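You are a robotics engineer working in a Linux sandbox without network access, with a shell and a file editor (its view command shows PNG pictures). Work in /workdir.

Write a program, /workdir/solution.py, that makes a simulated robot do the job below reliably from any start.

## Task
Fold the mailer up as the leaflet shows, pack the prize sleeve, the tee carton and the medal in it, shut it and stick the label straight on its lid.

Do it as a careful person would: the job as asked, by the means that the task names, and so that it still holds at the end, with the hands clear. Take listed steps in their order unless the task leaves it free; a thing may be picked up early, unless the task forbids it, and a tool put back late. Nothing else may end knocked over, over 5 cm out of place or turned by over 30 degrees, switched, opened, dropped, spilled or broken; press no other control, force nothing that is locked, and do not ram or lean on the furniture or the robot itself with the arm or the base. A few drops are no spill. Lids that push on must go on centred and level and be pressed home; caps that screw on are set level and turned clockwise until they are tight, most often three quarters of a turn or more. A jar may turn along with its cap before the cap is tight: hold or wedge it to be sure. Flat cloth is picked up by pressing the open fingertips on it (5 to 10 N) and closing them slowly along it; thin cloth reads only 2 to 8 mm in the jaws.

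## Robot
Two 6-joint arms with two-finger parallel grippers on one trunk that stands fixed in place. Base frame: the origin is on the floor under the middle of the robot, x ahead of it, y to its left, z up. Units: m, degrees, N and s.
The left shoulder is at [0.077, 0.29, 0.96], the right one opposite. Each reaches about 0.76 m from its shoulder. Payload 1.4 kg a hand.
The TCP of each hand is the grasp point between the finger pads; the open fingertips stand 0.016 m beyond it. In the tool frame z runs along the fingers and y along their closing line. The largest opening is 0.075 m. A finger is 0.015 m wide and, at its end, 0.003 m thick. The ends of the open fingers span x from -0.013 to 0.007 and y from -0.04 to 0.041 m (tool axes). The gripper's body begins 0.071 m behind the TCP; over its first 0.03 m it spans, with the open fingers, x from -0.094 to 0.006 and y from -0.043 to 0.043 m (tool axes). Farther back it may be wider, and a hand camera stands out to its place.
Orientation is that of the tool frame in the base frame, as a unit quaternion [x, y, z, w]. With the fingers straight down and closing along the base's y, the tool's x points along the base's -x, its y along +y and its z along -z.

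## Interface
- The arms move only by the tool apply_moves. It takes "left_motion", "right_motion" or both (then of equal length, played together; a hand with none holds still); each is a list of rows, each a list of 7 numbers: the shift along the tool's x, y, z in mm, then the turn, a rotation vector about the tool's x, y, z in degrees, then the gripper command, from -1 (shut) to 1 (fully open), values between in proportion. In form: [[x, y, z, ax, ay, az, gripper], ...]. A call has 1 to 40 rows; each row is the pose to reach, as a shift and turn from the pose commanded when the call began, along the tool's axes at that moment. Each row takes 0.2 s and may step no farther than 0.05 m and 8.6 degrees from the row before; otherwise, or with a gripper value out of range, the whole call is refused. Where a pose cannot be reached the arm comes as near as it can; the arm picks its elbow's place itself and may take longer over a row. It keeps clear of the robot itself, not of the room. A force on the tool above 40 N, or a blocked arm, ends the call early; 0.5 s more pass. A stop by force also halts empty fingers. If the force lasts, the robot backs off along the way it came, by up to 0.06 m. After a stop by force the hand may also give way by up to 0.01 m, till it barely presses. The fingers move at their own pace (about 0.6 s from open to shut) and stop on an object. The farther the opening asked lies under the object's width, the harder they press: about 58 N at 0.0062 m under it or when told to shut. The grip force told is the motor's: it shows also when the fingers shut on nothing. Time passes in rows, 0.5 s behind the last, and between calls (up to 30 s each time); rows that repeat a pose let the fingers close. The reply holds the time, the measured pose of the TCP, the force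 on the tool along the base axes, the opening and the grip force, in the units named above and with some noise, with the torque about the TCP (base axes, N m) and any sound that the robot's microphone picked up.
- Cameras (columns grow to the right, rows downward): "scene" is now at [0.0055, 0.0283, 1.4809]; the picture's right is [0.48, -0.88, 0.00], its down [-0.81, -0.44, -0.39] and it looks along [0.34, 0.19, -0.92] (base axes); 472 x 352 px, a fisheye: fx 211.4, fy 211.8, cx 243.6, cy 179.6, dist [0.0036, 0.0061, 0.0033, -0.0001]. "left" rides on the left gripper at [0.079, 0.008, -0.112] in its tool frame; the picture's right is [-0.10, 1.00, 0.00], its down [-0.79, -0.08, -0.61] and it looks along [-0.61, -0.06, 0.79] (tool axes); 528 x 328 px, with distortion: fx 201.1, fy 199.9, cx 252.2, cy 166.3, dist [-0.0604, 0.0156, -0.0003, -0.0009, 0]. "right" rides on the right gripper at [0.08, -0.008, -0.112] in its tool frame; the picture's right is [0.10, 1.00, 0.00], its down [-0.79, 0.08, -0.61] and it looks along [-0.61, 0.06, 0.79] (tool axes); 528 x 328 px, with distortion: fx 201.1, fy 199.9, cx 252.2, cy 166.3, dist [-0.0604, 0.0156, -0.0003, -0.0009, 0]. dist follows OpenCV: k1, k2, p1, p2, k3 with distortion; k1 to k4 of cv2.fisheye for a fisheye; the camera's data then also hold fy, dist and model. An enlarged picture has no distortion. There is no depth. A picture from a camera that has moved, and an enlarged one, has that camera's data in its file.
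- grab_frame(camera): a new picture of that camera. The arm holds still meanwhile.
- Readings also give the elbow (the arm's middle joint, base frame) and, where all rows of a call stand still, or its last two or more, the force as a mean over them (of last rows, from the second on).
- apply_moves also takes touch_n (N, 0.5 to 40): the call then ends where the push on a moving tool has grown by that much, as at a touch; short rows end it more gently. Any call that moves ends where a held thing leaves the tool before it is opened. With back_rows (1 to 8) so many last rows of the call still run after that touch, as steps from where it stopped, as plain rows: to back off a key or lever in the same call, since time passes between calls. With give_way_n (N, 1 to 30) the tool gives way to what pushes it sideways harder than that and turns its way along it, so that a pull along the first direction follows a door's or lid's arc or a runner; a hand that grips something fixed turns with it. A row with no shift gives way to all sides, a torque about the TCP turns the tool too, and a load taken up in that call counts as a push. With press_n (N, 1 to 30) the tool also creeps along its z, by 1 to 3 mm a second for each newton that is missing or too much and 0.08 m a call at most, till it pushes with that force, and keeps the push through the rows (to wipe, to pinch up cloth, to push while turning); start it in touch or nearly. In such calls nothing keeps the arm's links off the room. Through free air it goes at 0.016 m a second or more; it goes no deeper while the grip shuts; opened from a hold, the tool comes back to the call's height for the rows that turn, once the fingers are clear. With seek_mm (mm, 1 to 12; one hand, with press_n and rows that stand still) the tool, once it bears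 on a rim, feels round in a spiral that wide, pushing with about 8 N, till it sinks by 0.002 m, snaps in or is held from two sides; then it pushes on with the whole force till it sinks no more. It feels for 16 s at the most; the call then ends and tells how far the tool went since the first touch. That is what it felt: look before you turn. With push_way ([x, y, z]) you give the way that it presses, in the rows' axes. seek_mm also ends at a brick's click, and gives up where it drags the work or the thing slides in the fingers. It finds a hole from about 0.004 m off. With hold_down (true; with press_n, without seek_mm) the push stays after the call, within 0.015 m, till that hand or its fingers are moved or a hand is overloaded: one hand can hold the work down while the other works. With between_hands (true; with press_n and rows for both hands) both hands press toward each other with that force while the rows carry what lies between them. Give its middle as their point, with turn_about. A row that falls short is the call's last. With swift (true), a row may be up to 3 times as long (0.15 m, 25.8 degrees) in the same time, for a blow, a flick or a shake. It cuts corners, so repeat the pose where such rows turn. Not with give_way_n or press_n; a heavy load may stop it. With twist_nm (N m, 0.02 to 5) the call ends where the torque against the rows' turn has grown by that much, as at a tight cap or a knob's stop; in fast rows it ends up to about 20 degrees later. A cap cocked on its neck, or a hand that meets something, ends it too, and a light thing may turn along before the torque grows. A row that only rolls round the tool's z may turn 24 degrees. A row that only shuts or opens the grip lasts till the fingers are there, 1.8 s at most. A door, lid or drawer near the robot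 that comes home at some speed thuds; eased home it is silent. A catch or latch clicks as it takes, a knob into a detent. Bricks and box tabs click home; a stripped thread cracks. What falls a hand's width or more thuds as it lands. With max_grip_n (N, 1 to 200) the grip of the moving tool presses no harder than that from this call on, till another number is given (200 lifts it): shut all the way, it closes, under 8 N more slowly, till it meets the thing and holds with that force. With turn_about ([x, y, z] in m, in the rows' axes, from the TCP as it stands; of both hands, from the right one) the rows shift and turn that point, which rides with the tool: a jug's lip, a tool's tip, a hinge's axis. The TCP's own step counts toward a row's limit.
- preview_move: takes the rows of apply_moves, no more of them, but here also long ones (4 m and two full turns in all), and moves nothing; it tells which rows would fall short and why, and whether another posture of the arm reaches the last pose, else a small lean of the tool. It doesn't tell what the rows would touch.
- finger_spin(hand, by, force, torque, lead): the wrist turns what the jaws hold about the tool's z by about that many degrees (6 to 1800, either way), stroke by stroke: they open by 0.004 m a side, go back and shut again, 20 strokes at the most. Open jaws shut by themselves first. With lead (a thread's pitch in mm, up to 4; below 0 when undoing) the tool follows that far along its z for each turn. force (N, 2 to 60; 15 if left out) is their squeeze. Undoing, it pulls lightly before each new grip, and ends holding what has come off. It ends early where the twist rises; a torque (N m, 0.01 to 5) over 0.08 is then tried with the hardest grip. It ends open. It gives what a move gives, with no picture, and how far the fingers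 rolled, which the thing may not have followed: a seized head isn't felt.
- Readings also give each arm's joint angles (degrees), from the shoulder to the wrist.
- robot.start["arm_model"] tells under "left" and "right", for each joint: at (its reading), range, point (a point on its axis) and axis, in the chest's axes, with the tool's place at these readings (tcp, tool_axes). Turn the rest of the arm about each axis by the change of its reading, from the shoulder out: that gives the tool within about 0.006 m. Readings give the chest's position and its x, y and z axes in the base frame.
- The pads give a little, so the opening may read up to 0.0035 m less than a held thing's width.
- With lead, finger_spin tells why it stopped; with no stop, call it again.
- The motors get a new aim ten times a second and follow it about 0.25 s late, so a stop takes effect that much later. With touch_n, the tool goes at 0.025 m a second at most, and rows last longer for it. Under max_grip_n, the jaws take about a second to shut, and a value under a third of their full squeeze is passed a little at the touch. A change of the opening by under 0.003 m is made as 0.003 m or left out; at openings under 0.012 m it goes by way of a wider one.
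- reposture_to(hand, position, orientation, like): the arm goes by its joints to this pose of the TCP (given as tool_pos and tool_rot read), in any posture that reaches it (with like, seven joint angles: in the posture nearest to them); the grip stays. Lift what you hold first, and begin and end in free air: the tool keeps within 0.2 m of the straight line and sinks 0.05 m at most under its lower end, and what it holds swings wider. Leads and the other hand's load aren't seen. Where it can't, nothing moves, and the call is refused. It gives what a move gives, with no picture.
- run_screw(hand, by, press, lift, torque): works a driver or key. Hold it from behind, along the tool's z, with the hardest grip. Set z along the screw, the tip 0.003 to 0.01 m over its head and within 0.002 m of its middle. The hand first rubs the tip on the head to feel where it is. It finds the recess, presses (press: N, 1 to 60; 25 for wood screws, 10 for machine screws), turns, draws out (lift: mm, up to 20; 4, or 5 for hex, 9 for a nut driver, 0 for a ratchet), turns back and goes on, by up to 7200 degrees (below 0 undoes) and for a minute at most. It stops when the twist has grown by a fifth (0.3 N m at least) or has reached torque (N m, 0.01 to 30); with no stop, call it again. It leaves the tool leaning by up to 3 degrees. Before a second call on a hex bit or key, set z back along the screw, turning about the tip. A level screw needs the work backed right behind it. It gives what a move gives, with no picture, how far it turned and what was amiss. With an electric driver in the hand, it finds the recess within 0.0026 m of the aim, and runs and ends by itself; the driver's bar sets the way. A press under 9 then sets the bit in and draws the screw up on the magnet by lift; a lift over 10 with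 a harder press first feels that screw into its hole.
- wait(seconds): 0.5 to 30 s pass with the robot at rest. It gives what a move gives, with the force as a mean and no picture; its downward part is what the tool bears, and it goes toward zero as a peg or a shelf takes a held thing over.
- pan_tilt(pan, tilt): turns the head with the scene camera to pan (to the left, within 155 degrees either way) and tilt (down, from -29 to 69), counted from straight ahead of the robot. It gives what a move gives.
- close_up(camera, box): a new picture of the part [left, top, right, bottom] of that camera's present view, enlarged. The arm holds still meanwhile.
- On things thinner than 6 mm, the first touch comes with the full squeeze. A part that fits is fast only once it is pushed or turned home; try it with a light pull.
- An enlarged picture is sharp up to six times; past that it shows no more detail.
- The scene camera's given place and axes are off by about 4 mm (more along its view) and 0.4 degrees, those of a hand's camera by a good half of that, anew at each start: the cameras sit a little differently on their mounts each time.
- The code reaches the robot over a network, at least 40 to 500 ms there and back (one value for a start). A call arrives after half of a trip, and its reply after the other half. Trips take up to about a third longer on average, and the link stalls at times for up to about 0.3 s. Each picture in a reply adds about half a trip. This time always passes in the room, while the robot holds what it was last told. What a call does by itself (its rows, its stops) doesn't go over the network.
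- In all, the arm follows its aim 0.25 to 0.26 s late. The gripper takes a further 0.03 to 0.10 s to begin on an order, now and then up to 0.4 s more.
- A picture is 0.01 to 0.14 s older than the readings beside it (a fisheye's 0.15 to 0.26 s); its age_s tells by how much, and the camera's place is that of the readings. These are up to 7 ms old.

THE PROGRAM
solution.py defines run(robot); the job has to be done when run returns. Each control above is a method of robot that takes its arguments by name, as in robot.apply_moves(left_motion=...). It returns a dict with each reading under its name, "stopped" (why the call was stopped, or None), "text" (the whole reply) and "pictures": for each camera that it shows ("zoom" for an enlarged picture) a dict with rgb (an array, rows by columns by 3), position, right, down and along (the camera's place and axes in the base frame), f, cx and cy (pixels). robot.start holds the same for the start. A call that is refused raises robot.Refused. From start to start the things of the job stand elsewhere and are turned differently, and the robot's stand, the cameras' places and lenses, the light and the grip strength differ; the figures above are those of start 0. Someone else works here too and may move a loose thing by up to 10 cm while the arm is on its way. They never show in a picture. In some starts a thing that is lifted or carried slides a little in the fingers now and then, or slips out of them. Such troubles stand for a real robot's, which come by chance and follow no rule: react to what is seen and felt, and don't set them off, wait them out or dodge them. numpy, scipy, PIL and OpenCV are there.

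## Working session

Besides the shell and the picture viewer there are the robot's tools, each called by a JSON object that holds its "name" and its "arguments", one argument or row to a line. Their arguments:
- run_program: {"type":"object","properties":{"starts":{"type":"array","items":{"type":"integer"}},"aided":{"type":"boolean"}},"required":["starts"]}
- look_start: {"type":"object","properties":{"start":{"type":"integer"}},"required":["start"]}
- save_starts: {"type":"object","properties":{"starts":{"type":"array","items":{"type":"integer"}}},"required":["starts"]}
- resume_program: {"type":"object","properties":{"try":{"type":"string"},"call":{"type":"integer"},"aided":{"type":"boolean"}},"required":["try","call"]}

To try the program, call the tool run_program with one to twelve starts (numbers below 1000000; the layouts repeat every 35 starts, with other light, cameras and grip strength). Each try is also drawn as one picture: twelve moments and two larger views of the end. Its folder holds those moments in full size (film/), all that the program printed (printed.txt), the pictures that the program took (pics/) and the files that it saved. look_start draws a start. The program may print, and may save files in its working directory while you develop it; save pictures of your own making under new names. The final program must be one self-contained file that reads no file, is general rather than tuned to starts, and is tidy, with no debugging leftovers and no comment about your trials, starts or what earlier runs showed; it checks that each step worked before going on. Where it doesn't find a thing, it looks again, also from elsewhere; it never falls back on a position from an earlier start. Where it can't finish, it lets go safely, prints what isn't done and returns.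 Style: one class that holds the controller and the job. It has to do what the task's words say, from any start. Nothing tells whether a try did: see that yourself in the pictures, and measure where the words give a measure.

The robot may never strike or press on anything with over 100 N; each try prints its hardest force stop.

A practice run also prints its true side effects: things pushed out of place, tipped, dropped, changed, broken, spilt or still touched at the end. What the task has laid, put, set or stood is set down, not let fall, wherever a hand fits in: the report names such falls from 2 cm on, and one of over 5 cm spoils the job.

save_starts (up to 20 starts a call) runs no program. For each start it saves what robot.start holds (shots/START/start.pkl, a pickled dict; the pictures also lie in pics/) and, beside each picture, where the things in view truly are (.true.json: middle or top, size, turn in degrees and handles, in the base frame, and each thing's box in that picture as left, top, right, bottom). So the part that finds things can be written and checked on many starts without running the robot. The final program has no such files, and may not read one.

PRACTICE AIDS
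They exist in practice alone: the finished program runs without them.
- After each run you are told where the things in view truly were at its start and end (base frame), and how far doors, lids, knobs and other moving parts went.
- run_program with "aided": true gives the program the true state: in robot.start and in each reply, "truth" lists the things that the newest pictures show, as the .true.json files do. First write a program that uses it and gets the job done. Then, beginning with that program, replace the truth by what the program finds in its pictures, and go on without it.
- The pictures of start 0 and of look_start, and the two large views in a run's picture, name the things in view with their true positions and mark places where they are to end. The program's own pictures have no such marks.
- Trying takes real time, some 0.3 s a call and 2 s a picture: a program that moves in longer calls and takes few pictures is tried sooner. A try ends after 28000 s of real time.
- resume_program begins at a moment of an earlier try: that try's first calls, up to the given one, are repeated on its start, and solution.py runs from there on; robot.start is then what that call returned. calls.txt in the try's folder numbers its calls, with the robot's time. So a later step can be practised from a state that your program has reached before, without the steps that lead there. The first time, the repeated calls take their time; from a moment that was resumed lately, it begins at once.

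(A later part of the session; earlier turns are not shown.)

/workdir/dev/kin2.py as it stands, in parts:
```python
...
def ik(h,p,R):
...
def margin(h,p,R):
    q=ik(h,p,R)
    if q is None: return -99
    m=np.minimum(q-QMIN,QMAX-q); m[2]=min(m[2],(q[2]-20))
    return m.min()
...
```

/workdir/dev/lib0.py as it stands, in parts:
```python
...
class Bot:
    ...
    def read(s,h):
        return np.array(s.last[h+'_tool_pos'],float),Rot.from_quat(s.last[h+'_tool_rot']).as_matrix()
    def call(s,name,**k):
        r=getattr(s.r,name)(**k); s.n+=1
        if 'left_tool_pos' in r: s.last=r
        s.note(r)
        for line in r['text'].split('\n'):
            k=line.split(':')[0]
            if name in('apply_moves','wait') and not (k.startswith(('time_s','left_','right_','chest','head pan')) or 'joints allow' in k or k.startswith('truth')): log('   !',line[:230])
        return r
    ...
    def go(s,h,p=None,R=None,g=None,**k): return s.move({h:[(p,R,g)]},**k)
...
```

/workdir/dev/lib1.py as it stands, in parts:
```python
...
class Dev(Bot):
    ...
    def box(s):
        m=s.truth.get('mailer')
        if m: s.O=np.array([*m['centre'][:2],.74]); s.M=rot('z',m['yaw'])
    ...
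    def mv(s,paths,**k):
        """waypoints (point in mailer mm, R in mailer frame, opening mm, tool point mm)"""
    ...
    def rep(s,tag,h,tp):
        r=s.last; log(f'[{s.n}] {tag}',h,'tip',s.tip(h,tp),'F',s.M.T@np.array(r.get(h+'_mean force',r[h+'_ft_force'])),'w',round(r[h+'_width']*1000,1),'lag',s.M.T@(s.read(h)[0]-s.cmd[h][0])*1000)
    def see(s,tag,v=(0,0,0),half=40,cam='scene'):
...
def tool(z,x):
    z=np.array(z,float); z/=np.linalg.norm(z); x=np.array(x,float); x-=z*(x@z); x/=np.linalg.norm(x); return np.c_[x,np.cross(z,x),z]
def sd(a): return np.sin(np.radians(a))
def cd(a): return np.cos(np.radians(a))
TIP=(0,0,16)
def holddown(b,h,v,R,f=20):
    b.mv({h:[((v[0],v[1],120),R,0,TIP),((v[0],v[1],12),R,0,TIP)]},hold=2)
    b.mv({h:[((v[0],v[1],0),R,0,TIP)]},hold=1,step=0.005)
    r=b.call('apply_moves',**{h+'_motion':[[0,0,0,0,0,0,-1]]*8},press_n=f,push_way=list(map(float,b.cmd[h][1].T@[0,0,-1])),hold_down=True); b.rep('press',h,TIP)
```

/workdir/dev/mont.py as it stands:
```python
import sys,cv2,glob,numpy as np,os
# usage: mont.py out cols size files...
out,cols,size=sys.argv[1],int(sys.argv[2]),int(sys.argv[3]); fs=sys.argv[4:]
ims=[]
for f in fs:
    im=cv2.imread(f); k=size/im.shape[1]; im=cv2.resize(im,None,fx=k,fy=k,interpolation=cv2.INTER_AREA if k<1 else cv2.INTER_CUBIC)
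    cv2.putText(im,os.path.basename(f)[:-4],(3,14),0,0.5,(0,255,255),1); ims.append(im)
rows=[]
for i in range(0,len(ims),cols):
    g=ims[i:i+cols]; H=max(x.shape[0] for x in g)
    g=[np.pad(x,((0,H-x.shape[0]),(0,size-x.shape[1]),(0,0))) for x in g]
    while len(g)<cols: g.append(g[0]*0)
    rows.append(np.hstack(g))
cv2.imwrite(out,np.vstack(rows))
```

View /workdir/t.png

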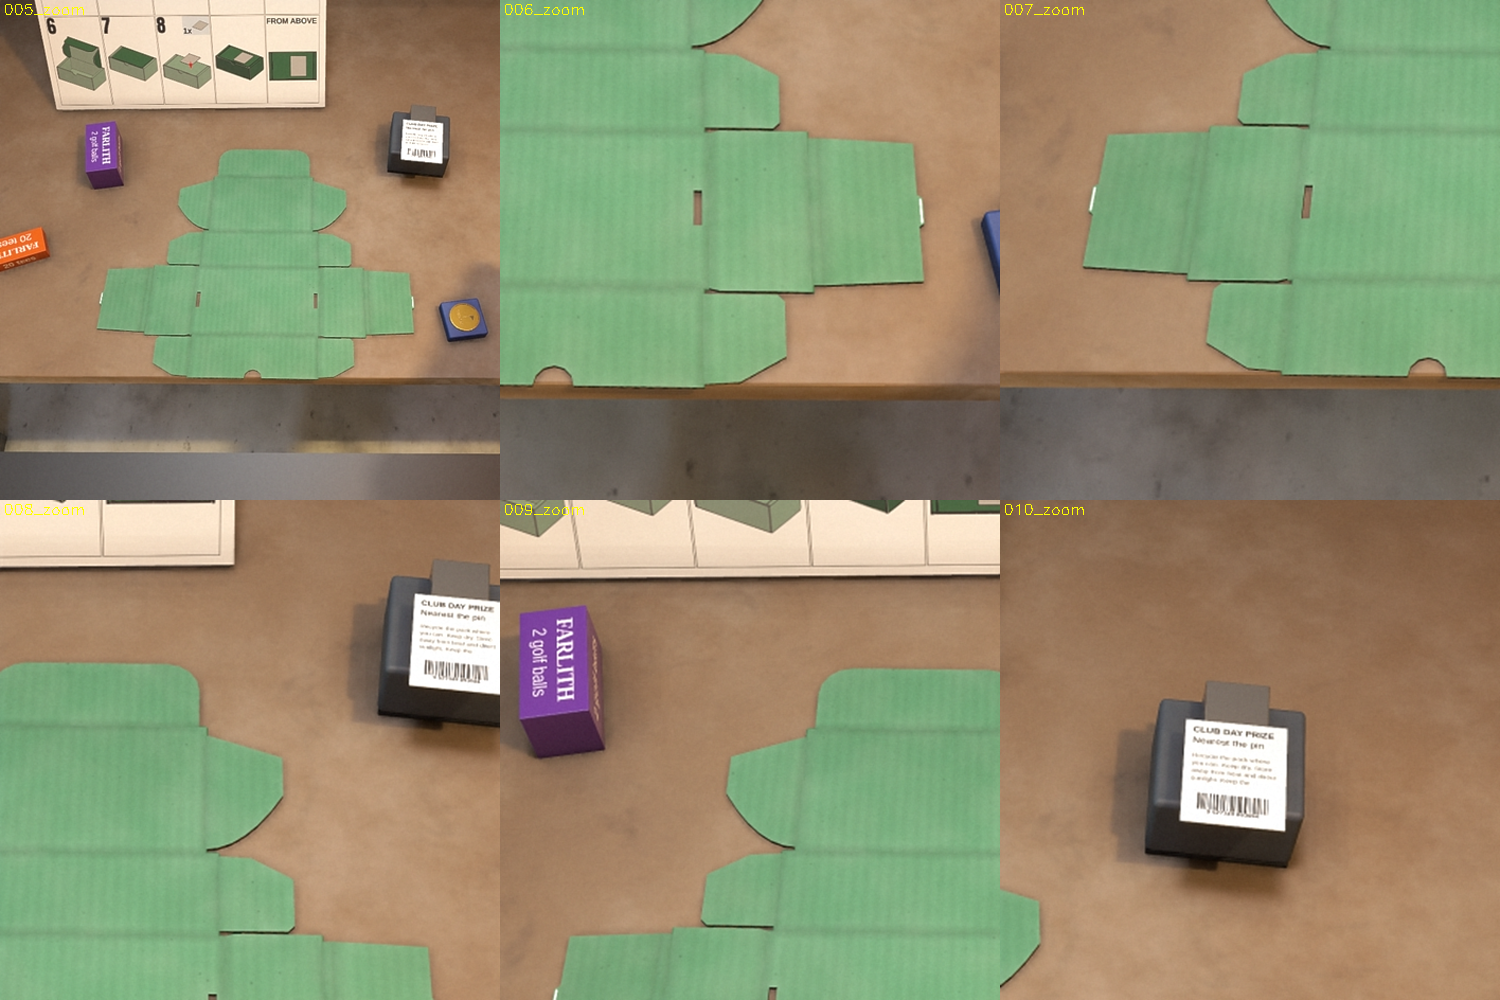

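View /workdir/t2.png

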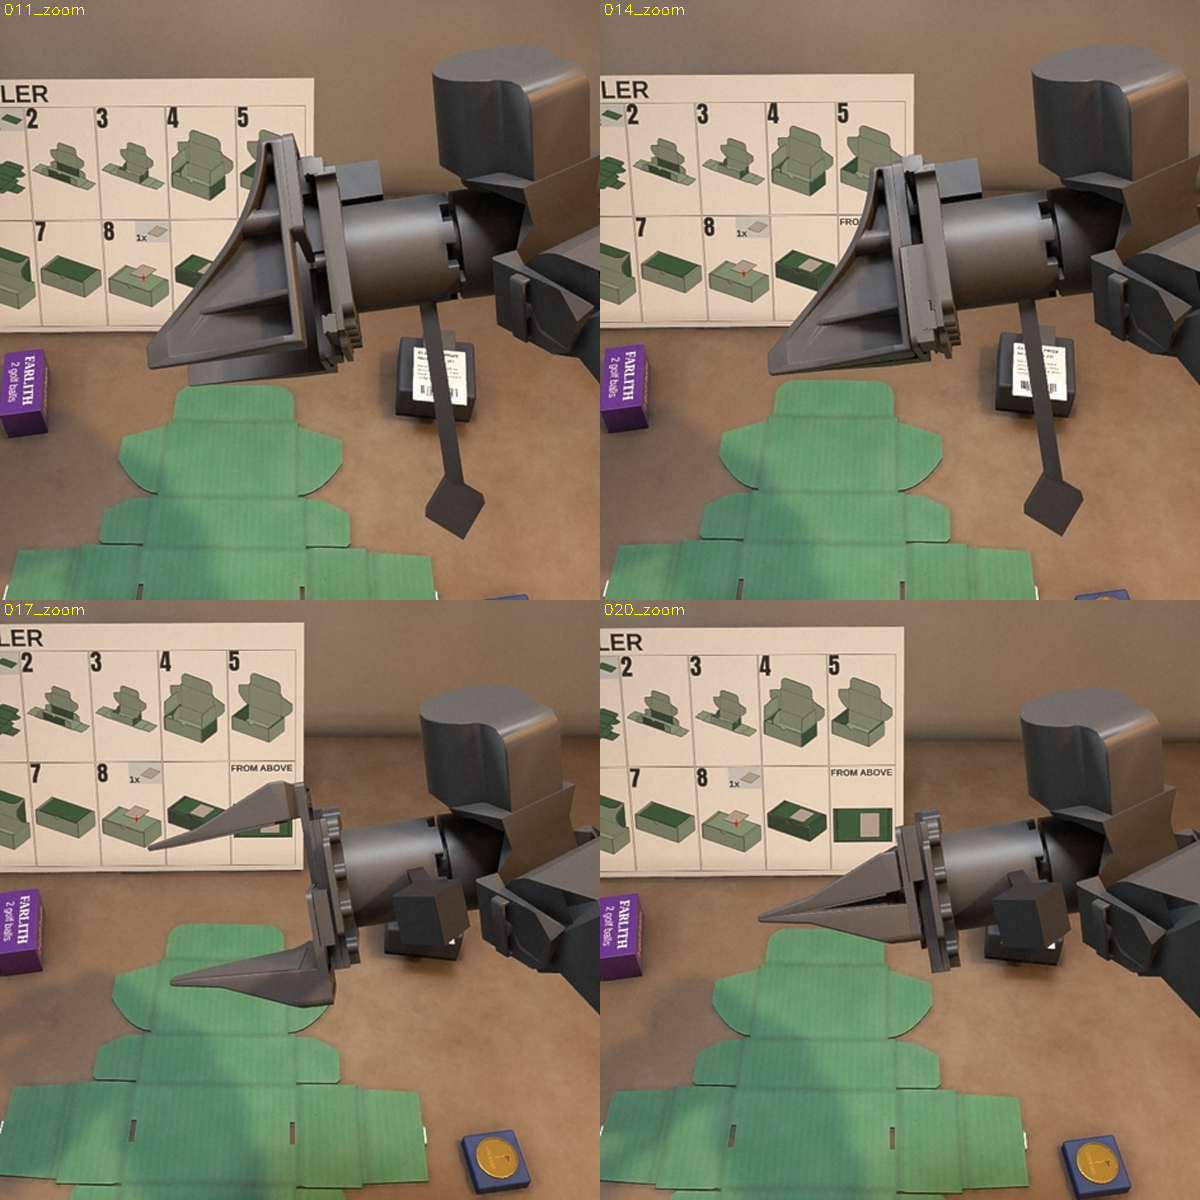

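```bash
cd /workdir; cat > dev/e8.py <<'E'
def run(robot):
    b=Dev(robot)
    b.call('pan_tilt',pan=0,tilt=60)
    RL=tool((0.15,0.1,-1),(-0.6,-1,0))
    b.mv({'left':[((-30,30,120),RL,0,TIP),((-30,30,12),RL,0,TIP),((-30,30,-8),RL,0,TIP),((-30,70,-8),RL,0,TIP),((-30,66,-8),RL,0,TIP),((-30,66,20),RL,0,TIP)]},hold=2,step=0.01)
    b.see('dragged'); b.box()
    holddown(b,'left',(-60,40),tool((0.3,-0.1,-1),(-1,0.5,0)),25)
    b.see('held'); b.box()
    h='right'
    R=tool((-0.1,sd(8),-1),(1,0,0))
    B=(0,37.5*(1 if R[1,1]<0 else -1),16)
    X=50
    b.mv({h:[((X+80,-115,150),R,75,B),((X,-115,60),R,75,B),((X,-115,8),R,75,B)]},hold=2); b.rep('over',h,B)
    b.mv({h:[((X,-115,-3),R,75,B)]},hold=2,step=0.004); b.rep('down',h,B)
    b.mv({h:[((X,-95,-3),R,75,B)]},hold=2,step=0.004); b.rep('in',h,B); b.see('in',(0,-70,10),30)
    arc=lambda a,r:(X,-49-r*cd(a),r*sd(a))
    for a in (10,20,30,40):
        b.mv({h:[(arc(x,47),R,75,B) for x in np.arange(a-7.5,a+1,2.5)]},hold=1); b.rep(f'a{a}',h,B); b.see(f'a{a}',(0,-70,10),30)
    arc=lambda a,r:(X,-49-r*cd(a)-3*sd(a),r*sd(a)-3*cd(a))
    b.mv({h:[(arc(x,r),R,75,B) for x,r in ((45,44),(50,40))]},hold=2); b.rep(f'a50',h,B); b.see(f'a50',(0,-70,10),30)
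    top=50
    for nxt in (70,90,110,125):
        b.mv({h:[(arc(a,42),R,75,B) for a in np.arange(top,14,-5)]},hold=3); b.see(f'rel{top}',(0,-50,20),30)
        top=nxt
        b.mv({h:[(arc(a,42),R,75,B) for a in np.arange(15,top+1,5)]},hold=3); b.rep(f'a{top}',h,B); b.see(f'a{top}',(0,-50,20),30)
    b.mv({h:[(arc(a,42),R,75,B) for a in np.arange(top,14,-5)]},hold=3); b.see(f'rel{top}',(0,-50,20),30)
    b.call('wait',seconds=20); b.see('wait',(0,-50,20),30)
E
dev/mk e8
```

```text
(no output)
```

{"name": "run_program", "arguments": {
  "starts": [12],
  "aided": true
}}

```text
start 12: the program ran to its end; ended at 76 s after 43 calls; force stops 0; side effects: pz box is still touched; picture: runs/014_start12/film.png
truly, at the start (base frame, m): mailer middle [0.384, 0.056, 0.741], turned -91.0 degrees; prize sleeve middle [0.609, 0.286, 0.761], turned -170.0 degrees; mailer inside top [0.388, 0.056, 0.743], turned -91.0 degrees; tee carton middle [0.455, 0.383, 0.749], turned 111.0 degrees; medal middle [0.355, -0.209, 0.749], turned -172.0 degrees; label middle [0.602, -0.17, 0.804], turned -97.0 degrees; mailer right front ear middle [0.307, -0.044, 0.741], turned to -0.0 degrees (shut 90.0, open 0.0); mailer right outer wall middle [0.383, -0.056, 0.741], turned to -0.0 degrees (shut 90.0, open 0.0); mailer right wall top middle [0.383, -0.088, 0.741], turned to -0.0 degrees (shut 90.0, open 0.0); mailer front wall middle [0.307, 0.057, 0.741], turned to 0.0 degrees (shut 90.0, open 0.0); mailer right inner wall middle [0.382, -0.119, 0.741], turned to -0.0 degrees (shut 90.0, open 0.0); mailer right back ear middle [0.459, -0.046, 0.741], turned to 0.0 degrees (shut 90.0, open 0.0); mailer left front ear middle [0.309, 0.158, 0.741], turned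 to -0.0 degrees (shut 90.0, open 0.0); mailer back wall middle [0.462, 0.055, 0.741], turned to -0.0 degrees (shut 90.0, open 0.0); mailer left outer wall middle [0.385, 0.168, 0.741], turned to -0.0 degrees (shut 90.0, open 0.0); mailer right lid wing middle [0.537, -0.038, 0.741], turned to 0.0 degrees (shut 90.0, open 0.0)
truly, at the end (base frame, m): mailer middle [0.405, 0.054, 0.742], turned -93.0 degrees; prize sleeve middle [0.609, 0.286, 0.761], turned -170.0 degrees; mailer inside top [0.409, 0.053, 0.743], turned -93.0 degrees; tee carton middle [0.455, 0.383, 0.749], turned 111.0 degrees; label middle [0.602, -0.17, 0.804], turned -97.0 degrees; mailer left back ear middle [0.486, 0.151, 0.742], turned to 0.0 degrees (shut 90.0, open 0.0); mailer right front ear middle [0.324, -0.044, 0.742], turned to 0.0 degrees (shut 90.0, open 0.0); mailer front wall middle [0.328, 0.057, 0.742], turned to 1.0 degrees (shut 90.0, open 0.0); mailer left outer wall middle [0.411, 0.165, 0.742], turned to 0.0 degrees (shut 90.0, open 0.0); mailer back wall middle [0.483, 0.05, 0.741], turned to 0.0 degrees (shut 90.0, open 0.0); mailer left wall top middle [0.412, 0.197, 0.742], turned to -0.0 degrees (shut 90.0, open 0.0); mailer right outer wall middle [0.4, -0.058, 0.742], turned to 0.0 degrees (shut 90.0, open 0.0); mailer right wall top middle [0.398, -0.09, 0.742], turned to -0.0 degrees (shut 90.0, open 0.0); mailer left lid wing middle [0.563, 0.138, 0.742], turned to 0.0 degrees (shut 90.0, open 0.0); mailer left inner wall middle [0.414, 0.228, 0.742], turned to -0.0 degrees (shut 90.0, open 0.0); mailer left front ear middle [0.334, 0.158, 0.742], turned to 0.0 degrees (shut 90.0, open 0.0)
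truly, parts that move: mailer right front ear turns from 90 (shut) to 0 (open) degrees: -0 at the start, -0 to -0 on the way, 0 at the end; mailer right outer wall turns from 90 (shut) to 0 (open) degrees: -0 at the start, -0 to -0 on the way, 0 at the end; mailer right wall top turns from 90 (shut) to 0 (open) degrees: -0 at the start, -0 to -0 on the way, -0 at the end; mailer front wall turns from 90 (shut) to 0 (open) degrees: 0 at the start, 0 to 1 on the way, 1 at the end; mailer right inner wall turns from 90 (shut) to 0 (open) degrees: -0 at the start, -0 to -0 on the way, -0 at the end; mailer right back ear turns from 90 (shut) to 0 (open) degrees: 0 at the start, 0 to 0 on the way, 0 at the end; mailer left front ear turns from 90 (shut) to 0 (open) degrees: -0 at the start, -0 to -0 on the way, 0 at the end; mailer back wall turns from 90 (shut) to 0 (open) degrees: -0 at the start, -0 to -0 on the way, 0 at the end
```

```bash
cd /workdir/runs/014_start12; head -22 log.txt; python3 ../../dev/mont.py ../../t.png 3 460 v_0*_in.png v_0*_a[12]0.png
```

```text
[5] see dragged (array([ 1.7, 19. ,  1. ]), -93.0, 0) B=-0 Lbe=0 Lo=0 Lt=0 L=0 F=0 Lw=0 Lfe=0 Rbe=0 Li=0
[8] press left tip [-59.8  41.3  -1.8] F [-1.8 -3.7 12.4] w 0.0 lag [ 0.3  1.3 -1.8]
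[9] see held (array([0., 0., 2.]), -93.0, 0) Lbe=0 Lo=0 B=0 Lt=0 Lw=0 Li=0 Lfe=0 L=0 F=0 Rbe=0
[10] over right tip [  48.5 -115.2   12.5] F [-0.4  0.1  0.6] w 75.0 lag [-1.4 -0.1  4.4]
[11] down right tip [  48.6 -115.2    2.4] F [ 0.2 -0.5  3.6] w 75.0 lag [-1.3 -0.1  5.4]
[12] in right tip [  50.7 -108.7    2.1] F [ 1.  -2.6  2.2] w 75.0 lag [  0.8 -12.8   3.4]
[13] see in (array([-0.1,  1. ,  2. ]), -93.0, 0) Rfe=0 Lbe=0 F=0 Lo=0 B=0 Lt=0 Ro=0 Lw=0 Li=0 Rt=-0
[14] a10 right tip [  53.7 -102.7    3.7] F [ 1.  -0.   0.1] w 75.0 lag [ 3.6 -6.9 -5.5]
[15] see a10 (array([-0.1,  1. ,  2. ]), -93.0, 0) Rfe=0 Lbe=0 F=0 Lo=0 B=0 Lt=0 Ro=0 Rt=-0 Lw=0 Li=0
[16] a20 right tip [  52.7 -100.3   10.1] F [ 0.5 -1.4 -0.8] w 75.0 lag [ 2.6 -6.8 -6.8]
[17] see a20 (array([-0.1,  1. ,  2. ]), -93.0, 0) Lbe=0 Rfe=0 F=1 Lo=0 B=0 Lt=0 Ro=0 Rt=-0 Lw=0 Li=0
[18] a30 right tip [ 54.7 -99.5  15.9] F [ 0.2 -0.4 -4.5] w 75.0 lag [ 4.1 -9.3 -8.7]
[19] see a30 (array([-0.1,  1. ,  2. ]), -93.0, 0) Lbe=0 Rfe=0 F=1 Lo=0 B=0 Lt=0 Ro=0 Rt=-0 Lw=0 Li=-0
[20] a40 right tip [ 57.2 -99.   18.5] F [-0.7 -1.2 -6.9] w 75.0 lag [  6.2 -13.3 -13.3]
[21] see a40 (array([-0.1,  1. ,  2. ]), -93.0, 0) Lbe=0 Rfe=0 Lo=0 F=1 B=0 Lt=0 Ro=0 Rt=-0 Lw=0 Li=-0
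   ! right hand out of reach, approached as far as the arm can: row 2 (row 2: the arm would meet the other arm; short by 0.004 m and 0.0 degrees)
[22] a50 right tip [ 58.2 -98.6  19.9] F [-0.4 -2.4 -3.5] w 74.8 lag [0. 0. 0.]
[23] see a50 (array([-0.1,  1. ,  2. ]), -93.0, 0) Lbe=0 Rfe=0 Lo=0 F=1 B=0 Lt=0 Ro=0 Rt=-0 Lw=0 Li=-0
   ! right hand out of reach, approached as far as the arm can: row 1 (row 1: the arm would meet the other arm; short by 0.024 m and 4.0 degrees)
[25] see rel50 (array([-0.1,  1. ,  2. ]), -93.0, 0) Lbe=0 Rfe=0 Lo=0 F=1 B=0 Lt=0 Ro=0 Rt=-0 Lw=0 Li=-0
   ! right hand out of reach, approached as far as the arm can: row 3 (row 3: the arm would meet the other arm; short by 0.005 m and 0.0 degrees)
[26] a70 right tip [ 53.9 -96.7  16.6] F [-0.2 -3.   0.5] w 74.5 lag [0. 0. 0.]
```

View /workdir/t.png

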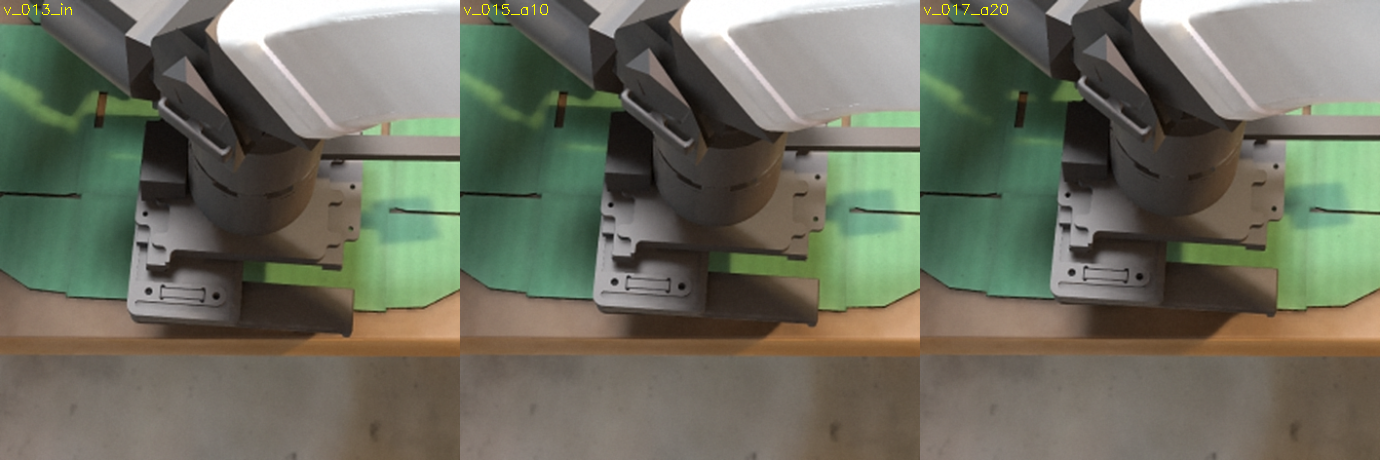

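```bash
cd /workdir; cat > dev/e9.py <<'E'
def pinch(b,h,H,out,L,cam,top,tag,dz=-20):
    H=np.array([*H,0.]); out=np.array([*out,0.]); up=np.array([0,0,1.]); cam=np.array([*cam,0.])
    Rf=lambda a: tool(out*sd(a)-up*cd(a),cam)
    sg=1 if Rf(0)[:,1]@out>0 else -1
    A=lambda w:(0,-sg*w/2,16); B=lambda w:(0,sg*w/2,16)
    E=H+out*(L+6)
    b.mv({h:[(E+up*90,Rf(-5),75,B(75)),(E+up*10,Rf(-5),75,B(75))]},hold=2)
    b.mv({h:[(E+up*dz,Rf(-5),75,B(75))]},hold=2,step=0.005); b.rep('down',h,B(75)); b.rep('     ',h,A(75))
    a0=E-out*75
    b.mv({h:[(a0+up*dz,Rf(-1),75,A(75))]},hold=2,turn=1);  b.rep('level',h,B(75)); b.rep('     ',h,A(75)); b.see(tag+'level',cam=h)
    w=L+4
    b.mv({h:[(a0+out*(75-w)/2+up*dz,Rf(0),w,A(w))]},hold=3,step=0.002);  b.rep('closed',h,B(w)); b.rep('     ',h,A(w)); b.see(tag+'closed',cam=h)
    a0=a0+out*(75-w)/2
    for a in range(10,top+1,10):
        w=L+4-a/10
        b.mv({h:[(a0+up*dz,Rf(a),w,A(w))]},hold=1,turn=2.5);  b.rep(f'a{a}',h,B(w)); b.see(tag+f'a{a}',cam=h)
    b.mv({h:[(a0+up*dz,Rf(a),75,A(75))]},hold=4); b.see(tag+'open',cam=h)
    b.mv({h:[(a0+up*80,Rf(a),75,A(75)),(a0+up*140,Rf(0),75,A(75))]},hold=1); b.see(tag+'off',cam=h); b.box()
def run(robot):
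    b=Dev(robot)
    b.call('pan_tilt',pan=0,tilt=60)
    b.go('left',(0.25,0.42,1.0))
    pinch(b,'right',(147,0),(1,0),54,(0,-1),40,'Ri')
    pinch(b,'right',(45,-49),(0,-1),57,(1,0),40,'F')
    b.go('right',(0.25,-0.42,1.0)); b.see('end',half=60)
E
dev/mk e9
```

```text
(no output)
```

{"name": "run_program", "arguments": {
  "starts": [12],
  "aided": true
}}

```text
start 12: the program crashed; ended at 40 s after 32 calls; force stops 0; side effects: pz box is still touched; picture: runs/015_start12/film.png
truly, at the start (base frame, m): mailer middle [0.384, 0.056, 0.741], turned -91.0 degrees; prize sleeve middle [0.609, 0.286, 0.761], turned -170.0 degrees; mailer inside top [0.388, 0.056, 0.743], turned -91.0 degrees; tee carton middle [0.455, 0.383, 0.749], turned 111.0 degrees; medal middle [0.355, -0.209, 0.749], turned -172.0 degrees; label middle [0.602, -0.17, 0.804], turned -97.0 degrees; mailer right front ear middle [0.307, -0.044, 0.741], turned to -0.0 degrees (shut 90.0, open 0.0); mailer right outer wall middle [0.383, -0.056, 0.741], turned to -0.0 degrees (shut 90.0, open 0.0); mailer right wall top middle [0.383, -0.088, 0.741], turned to -0.0 degrees (shut 90.0, open 0.0); mailer front wall middle [0.307, 0.057, 0.741], turned to 0.0 degrees (shut 90.0, open 0.0); mailer right inner wall middle [0.382, -0.119, 0.741], turned to -0.0 degrees (shut 90.0, open 0.0); mailer right back ear middle [0.459, -0.046, 0.741], turned to 0.0 degrees (shut 90.0, open 0.0); mailer left front ear middle [0.309, 0.158, 0.741], turned to -0.0 degrees (shut 90.0, open 0.0); mailer back wall middle [0.462, 0.055, 0.741], turned to -0.0 degrees (shut 90.0, open 0.0); mailer left outer wall middle [0.385, 0.168, 0.741], turned to -0.0 degrees (shut 90.0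, open 0.0); mailer right lid wing middle [0.537, -0.038, 0.741], turned to 0.0 degrees (shut 90.0, open 0.0)
truly, at the end (base frame, m): mailer middle [0.387, 0.06, 0.741], turned -91.0 degrees; prize sleeve middle [0.609, 0.286, 0.761], turned -170.0 degrees; mailer inside top [0.391, 0.06, 0.743], turned -91.0 degrees; tee carton middle [0.455, 0.383, 0.749], turned 111.0 degrees; label middle [0.602, -0.17, 0.804], turned -97.0 degrees; mailer front wall middle [0.31, 0.062, 0.742], turned to 0.6 degrees (shut 90.0, open 0.0); mailer right front ear middle [0.309, -0.039, 0.742], turned to 0.1 degrees (shut 90.0, open 0.0); mailer right outer wall middle [0.385, -0.052, 0.742], turned to 0.0 degrees (shut 90.0, open 0.0); mailer right wall top middle [0.384, -0.084, 0.742], turned to -0.1 degrees (shut 90.0, open 0.0); mailer left front ear middle [0.313, 0.163, 0.742], turned to 0.0 degrees (shut 90.0, open 0.0); mailer right inner wall middle [0.384, -0.114, 0.744], turned to 5.5 degrees (shut 90.0, open 0.0); mailer back wall middle [0.465, 0.059, 0.742], turned to 0.0 degrees (shut 90.0, open 0.0); mailer right back ear middle [0.461, -0.043, 0.742], turned to 0.0 degrees (shut 90.0, open 0.0); mailer left outer wall middle [0.39, 0.172, 0.742], turned to 0.1 degrees (shut 90.0, open 0.0); mailer left wall top middle [0.39, 0.204, 0.742], turned to 0.0 degrees (shut 90.0, open 0.0); mailer left back ear middle [0.465, 0.16, 0.742], turned to 0.0 degrees (shut 90.0, open 0.0)
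truly, parts that move: mailer right front ear turns from 90 (shut) to 0 (open) degrees: -0 at the start, -0 to 0.1 on the way, 0.1 at the end; mailer right outer wall turns from 90 (shut) to 0 (open) degrees: -0 at the start, -0 to 0.1 on the way, 0 at the end; mailer right wall top turns from 90 (shut) to 0 (open) degrees: -0 at the start, -0.1 to 7.7 on the way, -0.1 at the end; mailer front wall turns from 90 (shut) to 0 (open) degrees: 0 at the start, 0 to 12.6 on the way, 0.6 at the end; mailer right inner wall turns from 90 (shut) to 0 (open) degrees: -0 at the start, -0 to 24 on the way, 5.5 at the end; mailer right back ear turns from 90 (shut) to 0 (open) degrees: 0 at the start, 0 to 0 on the way, 0 at the end; mailer left front ear turns from 90 (shut) to 0 (open) degrees: -0 at the start, -0 to -0 on the way, 0 at the end; mailer back wall turns from 90 (shut) to 0 (open) degrees: -0 at the start, -0 to -0 on the way, 0 at the end
Traceback (most recent call last):
  File "solution.py", line 221, in run
    pinch(b,'right',(45,-49),(0,-1),57,(1,0),40,'F')
    ~~~~~^^^^^^^^^^^^^^^^^^^^^^^^^^^^^^^^^^^^^^^^^^^
  File "solution.py", line 213, in pinch
    b.mv({h:[(a0+up*dz,Rf(a),w,A(w))]},hold=1,turn=2.5);  b.rep(f'a{a}',h,B(w)); b.see(tag+f'a{a}',cam=h)
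    ~~~~^^^^^^^^^^^^^^^^^^^^^^^^^^^^^^^^^^^^^^^^^^^^^^^
  File "solution.py", line 173, in mv
    P[h].append((*s.toread(h,p,R),None if w is None else w/37.5-1))
                  ~~~~~~~~^^^^^^^
  File "solution.py", line 159, in toread
    if q is None: raise Exception(f'no ik {h} {p}')
                  ^^^^^^^^^^^^^^^^^^^^^^^^^^^^^^^^^
Exception: no ik right [0.3 0.  0.8]
```

```bash
cd /workdir/runs/015_start12; cat log.txt | sed 's/ L[a-z]*=-\?0//g'; python3 ../../dev/mont.py ../../t.png 4 400 v_*Ri*.png v_*_F*.png
```

```text
[4] down right tip [206.3   1.8   0.4] F [ 0.7 -0.9  9.8] w 75.0 lag [-0.8  2.2 20.5]
[4]       right tip [131.6   1.7   6.8] F [ 0.7 -0.9  9.8] w 75.0 lag [-0.8  2.2 20.5]
[5] level right tip [205.    1.3   0.5] F [ 1.7 -1.3 11.5] w 74.8 lag [-1.8  1.8 22.4]
[5]       right tip [130.1   1.3   3. ] F [ 1.7 -1.3 11.5] w 74.8 lag [-1.8  1.8 22.4]
[6] see Rilevel (array([0., 0., 1.]), -91.0, 0) Ri=0 Rt=0 Ro=-0 Rbe=0 Rfe=-0 Rw=0 B=-0 F=0
[7] closed right tip [197.1   1.7   1.5] F [ 3.1 -1.8 10.8] w 59.7 lag [-1.   2.3 22.1]
[7]       right tip [139.2   1.7   3. ] F [ 3.1 -1.8 10.8] w 59.7 lag [-1.   2.3 22.1]
[8] see Riclosed (array([-4. ,  0.9,  2. ]), -91.0, 0) Ri=1 Rt=-0 Ro=-0 Rbe=0 Rfe=0 Rw=0 B=0 F=0
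[9] a10 right tip [196.    2.1  12.8] F [ 2.2 -1.3 10.2] w 57.0 lag [-0.6  2.6 23.3]
[10] see Ria10 (array([-5. ,  1.9,  2. ]), -91.0, 0) Ri=11 Rt=1 Ro=-0 Rbe=0 Rfe=0 Rw=0 B=0 F=0
[11] a20 right tip [192.9   2.4  23.2] F [-0.2 -1.6  8.3] w 56.9 lag [-0.2  2.8 24.5]
[12] see Ria20 (array([-5. ,  1.9,  2. ]), -91.0, 0) Ri=16 Rt=6 Ro=-0 Rbe=0 Rfe=0 Rw=0 B=0 F=0
[13] a30 right tip [188.3   1.9  33. ] F [ 1.3 -0.9  9.8] w 56.7 lag [ 0.2  2.1 25.7]
[14] see Ria30 (array([-5. ,  1.9,  2. ]), -91.0, 0) Ri=24 Rt=8 Ro=-0 Rbe=0 Rfe=0 Rw=0 B=0 F=0
LIMIT right [ 41.4  77.5  43.6  88.1 121.2  49.4]
[15] a40 right tip [182.3   2.7  40.2] F [ 1.  -1.2  8. ] w 52.9 lag [ 0.4  2.6 25.5]
[16] see Ria40 (array([-5. ,  1.9,  2. ]), -91.0, 0) Ri=6 Rt=-0 Ro=-0 Rbe=0 Rfe=0 Rw=0 B=0 F=0
[18] see Riopen (array([-6. ,  1.9,  2. ]), -90.0, 0) Ri=6 Rt=-0 Ro=-0 Rbe=0 Rfe=0 Rw=0 B=0 F=0
LIMIT right [ 40.4  66.4  41.1 101.2 121.7  48.5]
   ! right hand out of reach, approached as far as the arm can: row 2 (row 2: joint 4 at its end (1 is at the shoulder); short by 0.026 m and 0.0 degrees)
[20] see Rioff (array([-3. , -0.1,  2. ]), -91.0, 0) Ri=6 Rt=-0 Ro=0 Rbe=0 Rfe=0 Rw=0 F=0 B=-0
[22] down right tip [  39.5 -107.3   -3.9] F [ 1.  -2.6  7.8] w 74.8 lag [-4.6  4.6 17. ]
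[22]       right tip [ 41.3 -32.7   4.2] F [ 1.  -2.6  7.8] w 74.8 lag [-4.6  4.6 17. ]
[23] level right tip [  39.9 -107.4   -0.8] F [ 2.1 -2.6 10.3] w 74.8 lag [-4.5  4.2 22.4]
[23]       right tip [ 41.6 -32.6   3.8] F [ 2.1 -2.6 10.3] w 74.8 lag [-4.5  4.2 22.4]
[24] see Flevel (array([ 0., -1.,  1.]), -91.0, 0) F=0 Rfe=0 Ro=0 Rt=-0 Ri=6 B=-0 Rbe=0
[25] closed right tip [  39.4 -101.9    1.3] F [ 1.6 -3.3  9.7] w 62.2 lag [-5.3  2.9 22.8]
[25]       right tip [ 40.5 -40.9   3.6] F [ 1.6 -3.3  9.7] w 62.2 lag [-5.3  2.9 22.8]
[26] see Fclosed (array([-1.,  2.,  1.]), -91.0, 0) F=1 Rfe=0 Ro=0 Rt=-0 Ri=6 B=0 Rbe=0
[27] a10 right tip [  39.1 -100.7   12.5] F [ 2.  -3.   8.9] w 59.8 lag [-5.4  2.5 23.3]
[28] see Fa10 (array([-1.1,  3. ,  1. ]), -91.0, 0) F=13 Rfe=0 Ro=0 Rt=-0 Ri=6 B=0 Rbe=0
[29] a20 right tip [ 39.3 -96.9  23.5] F [ 0.8 -2.2  8. ] w 58.9 lag [-4.9  2.8 23.8]
[30] see Fa20 (array([-1.1,  3. ,  1. ]), -91.0, 0) F=1 Rfe=0 Ro=0 Rt=-0 Ri=6 B=0 Rbe=0
LIMIT right [ 47.   78.8  36.2  87.   70.3 -46.6]
[31] a30 right tip [ 39.8 -92.4  33.4] F [ 2.1 -3.8  7.4] w 58.9 lag [-4.3  2.1 24.6]
[32] see Fa30 (array([-1.1,  3. ,  1. ]), -91.0, 0) F=1 Rfe=0 Ro=0 Rt=-0 Ri=6 B=0 Rbe=0
```

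View /workdir/t.png

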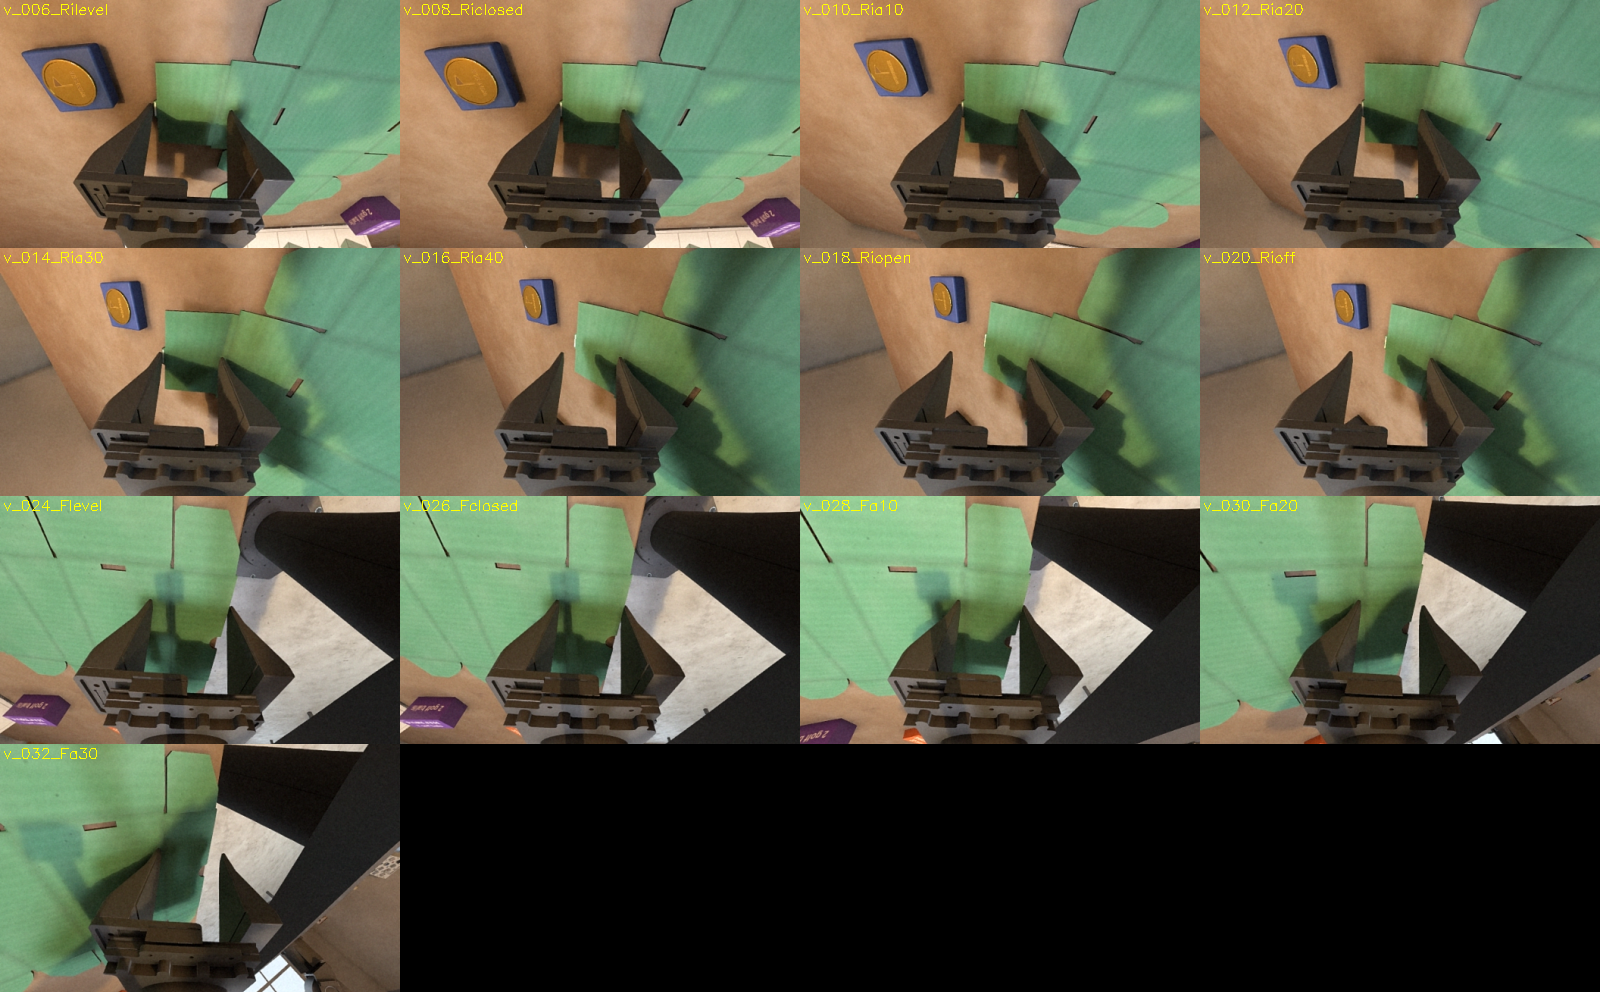

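```bash
cd /workdir; cat > dev/q1.py <<'E'
import os; os.chdir('/tmp')
for f in ('lib0','kin2','cal12','lib1'): exec(open(f'/workdir/dev/{f}.py').read())
up=np.array([0,0,1.])
for name,out in (('front',(-1,0,0)),('side',(0,-1,0)),('back',(1,0,0))):
    out=np.array(out,float); print(name,'max inward tilt (cam a/cam b), right arm; rows x, cols y')
    ys=np.arange(0.1,-0.31,-0.05); print('     ',' '.join(f'{y:6.2f}' for y in ys))
    for x in np.arange(0.2,0.61,0.05):
        row=[]
        for y in ys:
            v=[]
            for s in (1,-1):
                m=-9
                for a in range(-5,71,5):
                    R=tool(out*sd(a)-up*cd(a),s*np.cross(up,out)); p=np.array([x,y,.74])-R[:,2]*.016
                    q=ik('right',p,R)
                    if margin('right',p,R)<3 or q[2]>160: break
                    m=a
                v.append(m)
            row.append('%3d/%2d'%tuple(v))
        print(f'{x:5.2f}',' '.join(row))
E
python3 dev/q1.py
cat > dev/e10.py <<'E'
def pinch(b,h,H,out,E,cam,top,tag,dz=-26,f=6):
    H=np.array([*H,0.]); out=np.array([*out,0.]); up=np.array([0,0,1.]); cam=np.array([*cam,0.])
    Rf=lambda a: tool(out*sd(a)-up*cd(a),cam)
    sg=1 if Rf(0)[:,1]@out>0 else -1
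    A=lambda w:(0,-sg*w/2,16); B=lambda w:(0,sg*w/2,16)
    E=H+out*E
    b.mv({h:[(E+up*90,Rf(-4),75,B(75)),(E+up*10,Rf(-4),75,B(75))]},hold=2)
    a0=E-out*75
    b.mv({h:[(E+up*dz,Rf(-4),75,B(75)),(a0+up*dz,Rf(0),75,A(75))]},hold=1,step=0.005,turn=1)
    r=b.call('apply_moves',**{h+'_motion':[[0,0,0,0,0,0,-1]]*8},max_grip_n=f); b.grip[h]=-1
    w=r[h+'_width']*1000; b.rep('closed',h,B(w)); b.see(tag+'closed',cam=h)
    a0=a0+out*(75-w)/2
    for a in range(15,top+1,15):
        b.mv({h:[(a0+up*dz,Rf(a),0,A(w))]},hold=1,turn=2.5);  b.rep(f'a{a}',h,B(w)); b.see(tag+f'a{a}',cam=h)
    b.mv({h:[(a0+up*dz,Rf(a),75,A(75))]},hold=4); b.see(tag+'open',cam=h)
    b.mv({h:[(a0+up*60,Rf(a),75,A(75)),(a0+up*100,Rf(0),75,A(75))]},hold=1); b.see(tag+'off',cam=h); b.box()
def run(robot):
    b=Dev(robot)
    b.call('pan_tilt',pan=0,tilt=60)
    b.go('left',(0.3,0.3,0.95))
    pinch(b,'left',(-147,20),(-1,0),60,(0,-1),45,'1')
    pinch(b,'left',(-147,20),(-1,0),58,(0,-1),45,'2')
    pinch(b,'left',(-147,20),(-1,0),50,(0,-1),45,'3')
    b.call('wait',seconds=30); b.see('end',cam='left')
E
dev/mk e10
```

```text
front max inward tilt (cam a/cam b), right arm; rows x, cols y
        0.10   0.05   0.00  -0.05  -0.10  -0.15  -0.20  -0.25  -0.30
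 0.20  30/-9  40/-9  50/-9  55/-9  60/-9  60/-9  65/-9  -9/-9  -9/-9
 0.25  20/-9  35/-9  40/-9  45/-9  50/-9  55/-9  55/60  55/60  60/60
 0.30  10/-9  25/-9  30/-9  35/-9  40/-9  45/-9  45/50  50/50  50/50
 0.35   0/-9  15/-9  20/-9  30/-9  35/-9  35/40  40/40  40/40  40/40
 0.40  -9/-9   0/-9  15/-9  20/-9  25/-9  30/30  30/35  30/35  35/35
 0.45  -9/-9  -9/-9   0/-9  10/-9  15/20  20/25  20/25  25/25  25/25
 0.50  -9/-9  -9/-9  -9/-9   0/-9   5/10  10/15  15/15  15/15  15/15
 0.55  -9/-9  -9/-9  -9/-9  -9/ 0  -5/ 0   0/ 5   5/ 5   5/ 5   5/ 5
 0.60  -9/-9  -9/-9  -9/-9  -9/-9  -9/-9  -9/-5  -9/-5  -5/-5  -5/-5
side max inward tilt (cam a/cam b), right arm; rows x, cols y
        0.10   0.05   0.00  -0.05  -0.10  -0.15  -0.20  -0.25  -0.30
 0.20  20/20  30/25  40/35  45/45  -9/50  -9/60  -9/70  -9/70  -9/70
 0.25  20/15  30/25  -9/30  -9/40  -9/50  -9/55  -9/65  -9/70  -9/70
 0.30  -9/10  -9/20  -9/30  -9/35  -9/45  -9/55  -9/60  -9/70  -9/70
 0.35  -9/ 0  -9/10  -9/20  -9/30  -9/40  -9/50  -9/55  -9/65  -9/70
 0.40  -9/-9  -9/ 0  -9/15  -9/25  -9/35  -9/40  -9/50  -9/60  -9/65
 0.45  -9/-9  -9/-9  -9/ 0  -9/10  -9/20  -9/30  -9/45  -9/50  -9/60
 0.50  -9/-9  -9/-9  -9/-9  -9/-9  -9/ 5  -9/15  -9/25  -9/40  -9/50
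 0.55  -9/-9  -9/-9  -9/-9  -9/-9  -9/-9  -9/-9  -9/-9  -9/-9  -9/-9
 0.60  -9/-9  -9/-9  -9/-9  -9/-9  -9/-9  -9/-9  -9/-9  -9/-9  -9/-9
back max inward tilt (cam a/cam b), right arm; rows x, cols y
        0.10   0.05   0.00  -0.05  -0.10  -0.15  -0.20  -0.25  -0.30
 0.20  -9/70  -9/70  -9/70  -9/70  -9/70  -9/70  -5/10  -9/ 0  -5/-5
 0.25  -9/70  -9/70  -9/70  -9/70  -9/70  -9/70   5/20   5/10   5/ 5
 0.30  -9/70  -9/70  -9/70  -9/70  -9/70   0/70  15/30  15/20  15/15
 0.35  -9/-9  -9/70  -9/70  -9/70  -9/70  30/65  30/45  25/30  25/25
 0.40  -9/-9  -9/-9  -9/70  -9/70   0/70  55/65  45/60  40/55  40/40
 0.45  -9/-9  -9/-9  -9/-9  -9/70  65/70  60/70  55/65  55/60  55/55
 0.50  -9/-9  -9/-9  -9/-9  -5/-9  70/70  65/70  60/65  60/65  60/60
 0.55  -9/-9  -9/-9  -9/-9  -9/-9  -9/-9  70/-9  70/70  65/70  70/70
 0.60  -9/-9  -9/-9  -9/-9  -9/-9  -9/-9  -9/-9  -9/-9  -9/-9  -9/-9
```

{"name": "run_program", "arguments": {
  "starts": [12],
  "aided": true
}}

```text
start 12: the program ran to its end; ended at 114 s after 46 calls; force stops 0; side effects: none; picture: runs/016_start12/film.png
truly, at the start (base frame, m): mailer middle [0.384, 0.056, 0.741], turned -91.0 degrees; prize sleeve middle [0.609, 0.286, 0.761], turned -170.0 degrees; mailer inside top [0.388, 0.056, 0.743], turned -91.0 degrees; tee carton middle [0.455, 0.383, 0.749], turned 111.0 degrees; medal middle [0.355, -0.209, 0.749], turned -172.0 degrees; label middle [0.602, -0.17, 0.804], turned -97.0 degrees; mailer right front ear middle [0.307, -0.044, 0.741], turned to -0.0 degrees (shut 90.0, open 0.0); mailer right outer wall middle [0.383, -0.056, 0.741], turned to -0.0 degrees (shut 90.0, open 0.0); mailer right wall top middle [0.383, -0.088, 0.741], turned to -0.0 degrees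 (shut 90.0, open 0.0); mailer front wall middle [0.307, 0.057, 0.741], turned to 0.0 degrees (shut 90.0, open 0.0); mailer right inner wall middle [0.382, -0.119, 0.741], turned to -0.0 degrees (shut 90.0, open 0.0); mailer right back ear middle [0.459, -0.046, 0.741], turned to 0.0 degrees (shut 90.0, open 0.0); mailer left front ear middle [0.309, 0.158, 0.741], turned to -0.0 degrees (shut 90.0, open 0.0); mailer back wall middle [0.462, 0.055, 0.741], turned to -0.0 degrees (shut 90.0, open 0.0); mailer left outer wall middle [0.385, 0.168, 0.741], turned to -0.0 degrees (shut 90.0, open 0.0); mailer right lid wing middle [0.537, -0.038, 0.741], turned to 0.0 degrees (shut 90.0, open 0.0)
truly, at the end (base frame, m): mailer middle [0.383, 0.093, 0.742], turned -90.0 degrees; prize sleeve middle [0.609, 0.286, 0.761], turned -170.0 degrees; mailer inside top [0.387, 0.093, 0.743], turned -90.0 degrees; tee carton middle [0.455, 0.383, 0.749], turned 111.0 degrees; medal middle [0.355, -0.209, 0.749], turned -172.0 degrees; label middle [0.602, -0.17, 0.804], turned -97.0 degrees; mailer left wall top middle [0.383, 0.237, 0.742], turned to 0.2 degrees (shut 90.0, open 0.0); mailer left inner wall middle [0.383, 0.268, 0.742], turned to -0.1 degrees (shut 90.0, open 0.0); mailer left outer wall middle [0.383, 0.205, 0.742], turned to -0.0 degrees (shut 90.0, open 0.0); mailer left back ear middle [0.459, 0.194, 0.742], turned to 0.0 degrees (shut 90.0, open 0.0); mailer left front ear middle [0.307, 0.194, 0.742], turned to 0.0 degrees (shut 90.0, open 0.0); mailer left lid wing middle [0.536, 0.185, 0.742], turned to 0.0 degrees (shut 90.0, open 0.0); mailer back wall middle [0.46, 0.093, 0.742], turned to 0.0 degrees (shut 90.0, open 0.0); mailer front wall middle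 [0.306, 0.093, 0.742], turned to 0.0 degrees (shut 90.0, open 0.0); mailer right front ear middle [0.307, -0.008, 0.742], turned to 0.0 degrees (shut 90.0, open 0.0); mailer lid middle [0.536, 0.093, 0.742], turned to -0.0 degrees (shut 90.0, open 0.0)
truly, parts that move: mailer right front ear turns from 90 (shut) to 0 (open) degrees: -0 at the start, -0 to -0 on the way, 0 at the end; mailer right outer wall turns from 90 (shut) to 0 (open) degrees: -0 at the start, -0 to -0 on the way, -0 at the end; mailer right wall top turns from 90 (shut) to 0 (open) degrees: -0 at the start, -0 to -0 on the way, 0 at the end; mailer front wall turns from 90 (shut) to 0 (open) degrees: 0 at the start, 0 to 0 on the way, 0 at the end; mailer right inner wall turns from 90 (shut) to 0 (open) degrees: -0 at the start, -0 to -0 on the way, -0 at the end; mailer right back ear turns from 90 (shut) to 0 (open) degrees: 0 at the start, 0 to 0 on the way, 0 at the end; mailer left front ear turns from 90 (shut) to 0 (open) degrees: -0 at the start, -0 to -0 on the way, 0 at the end; mailer back wall turns from 90 (shut) to 0 (open) degrees: -0 at the start, -0 to -0 on the way, 0 at the end
```

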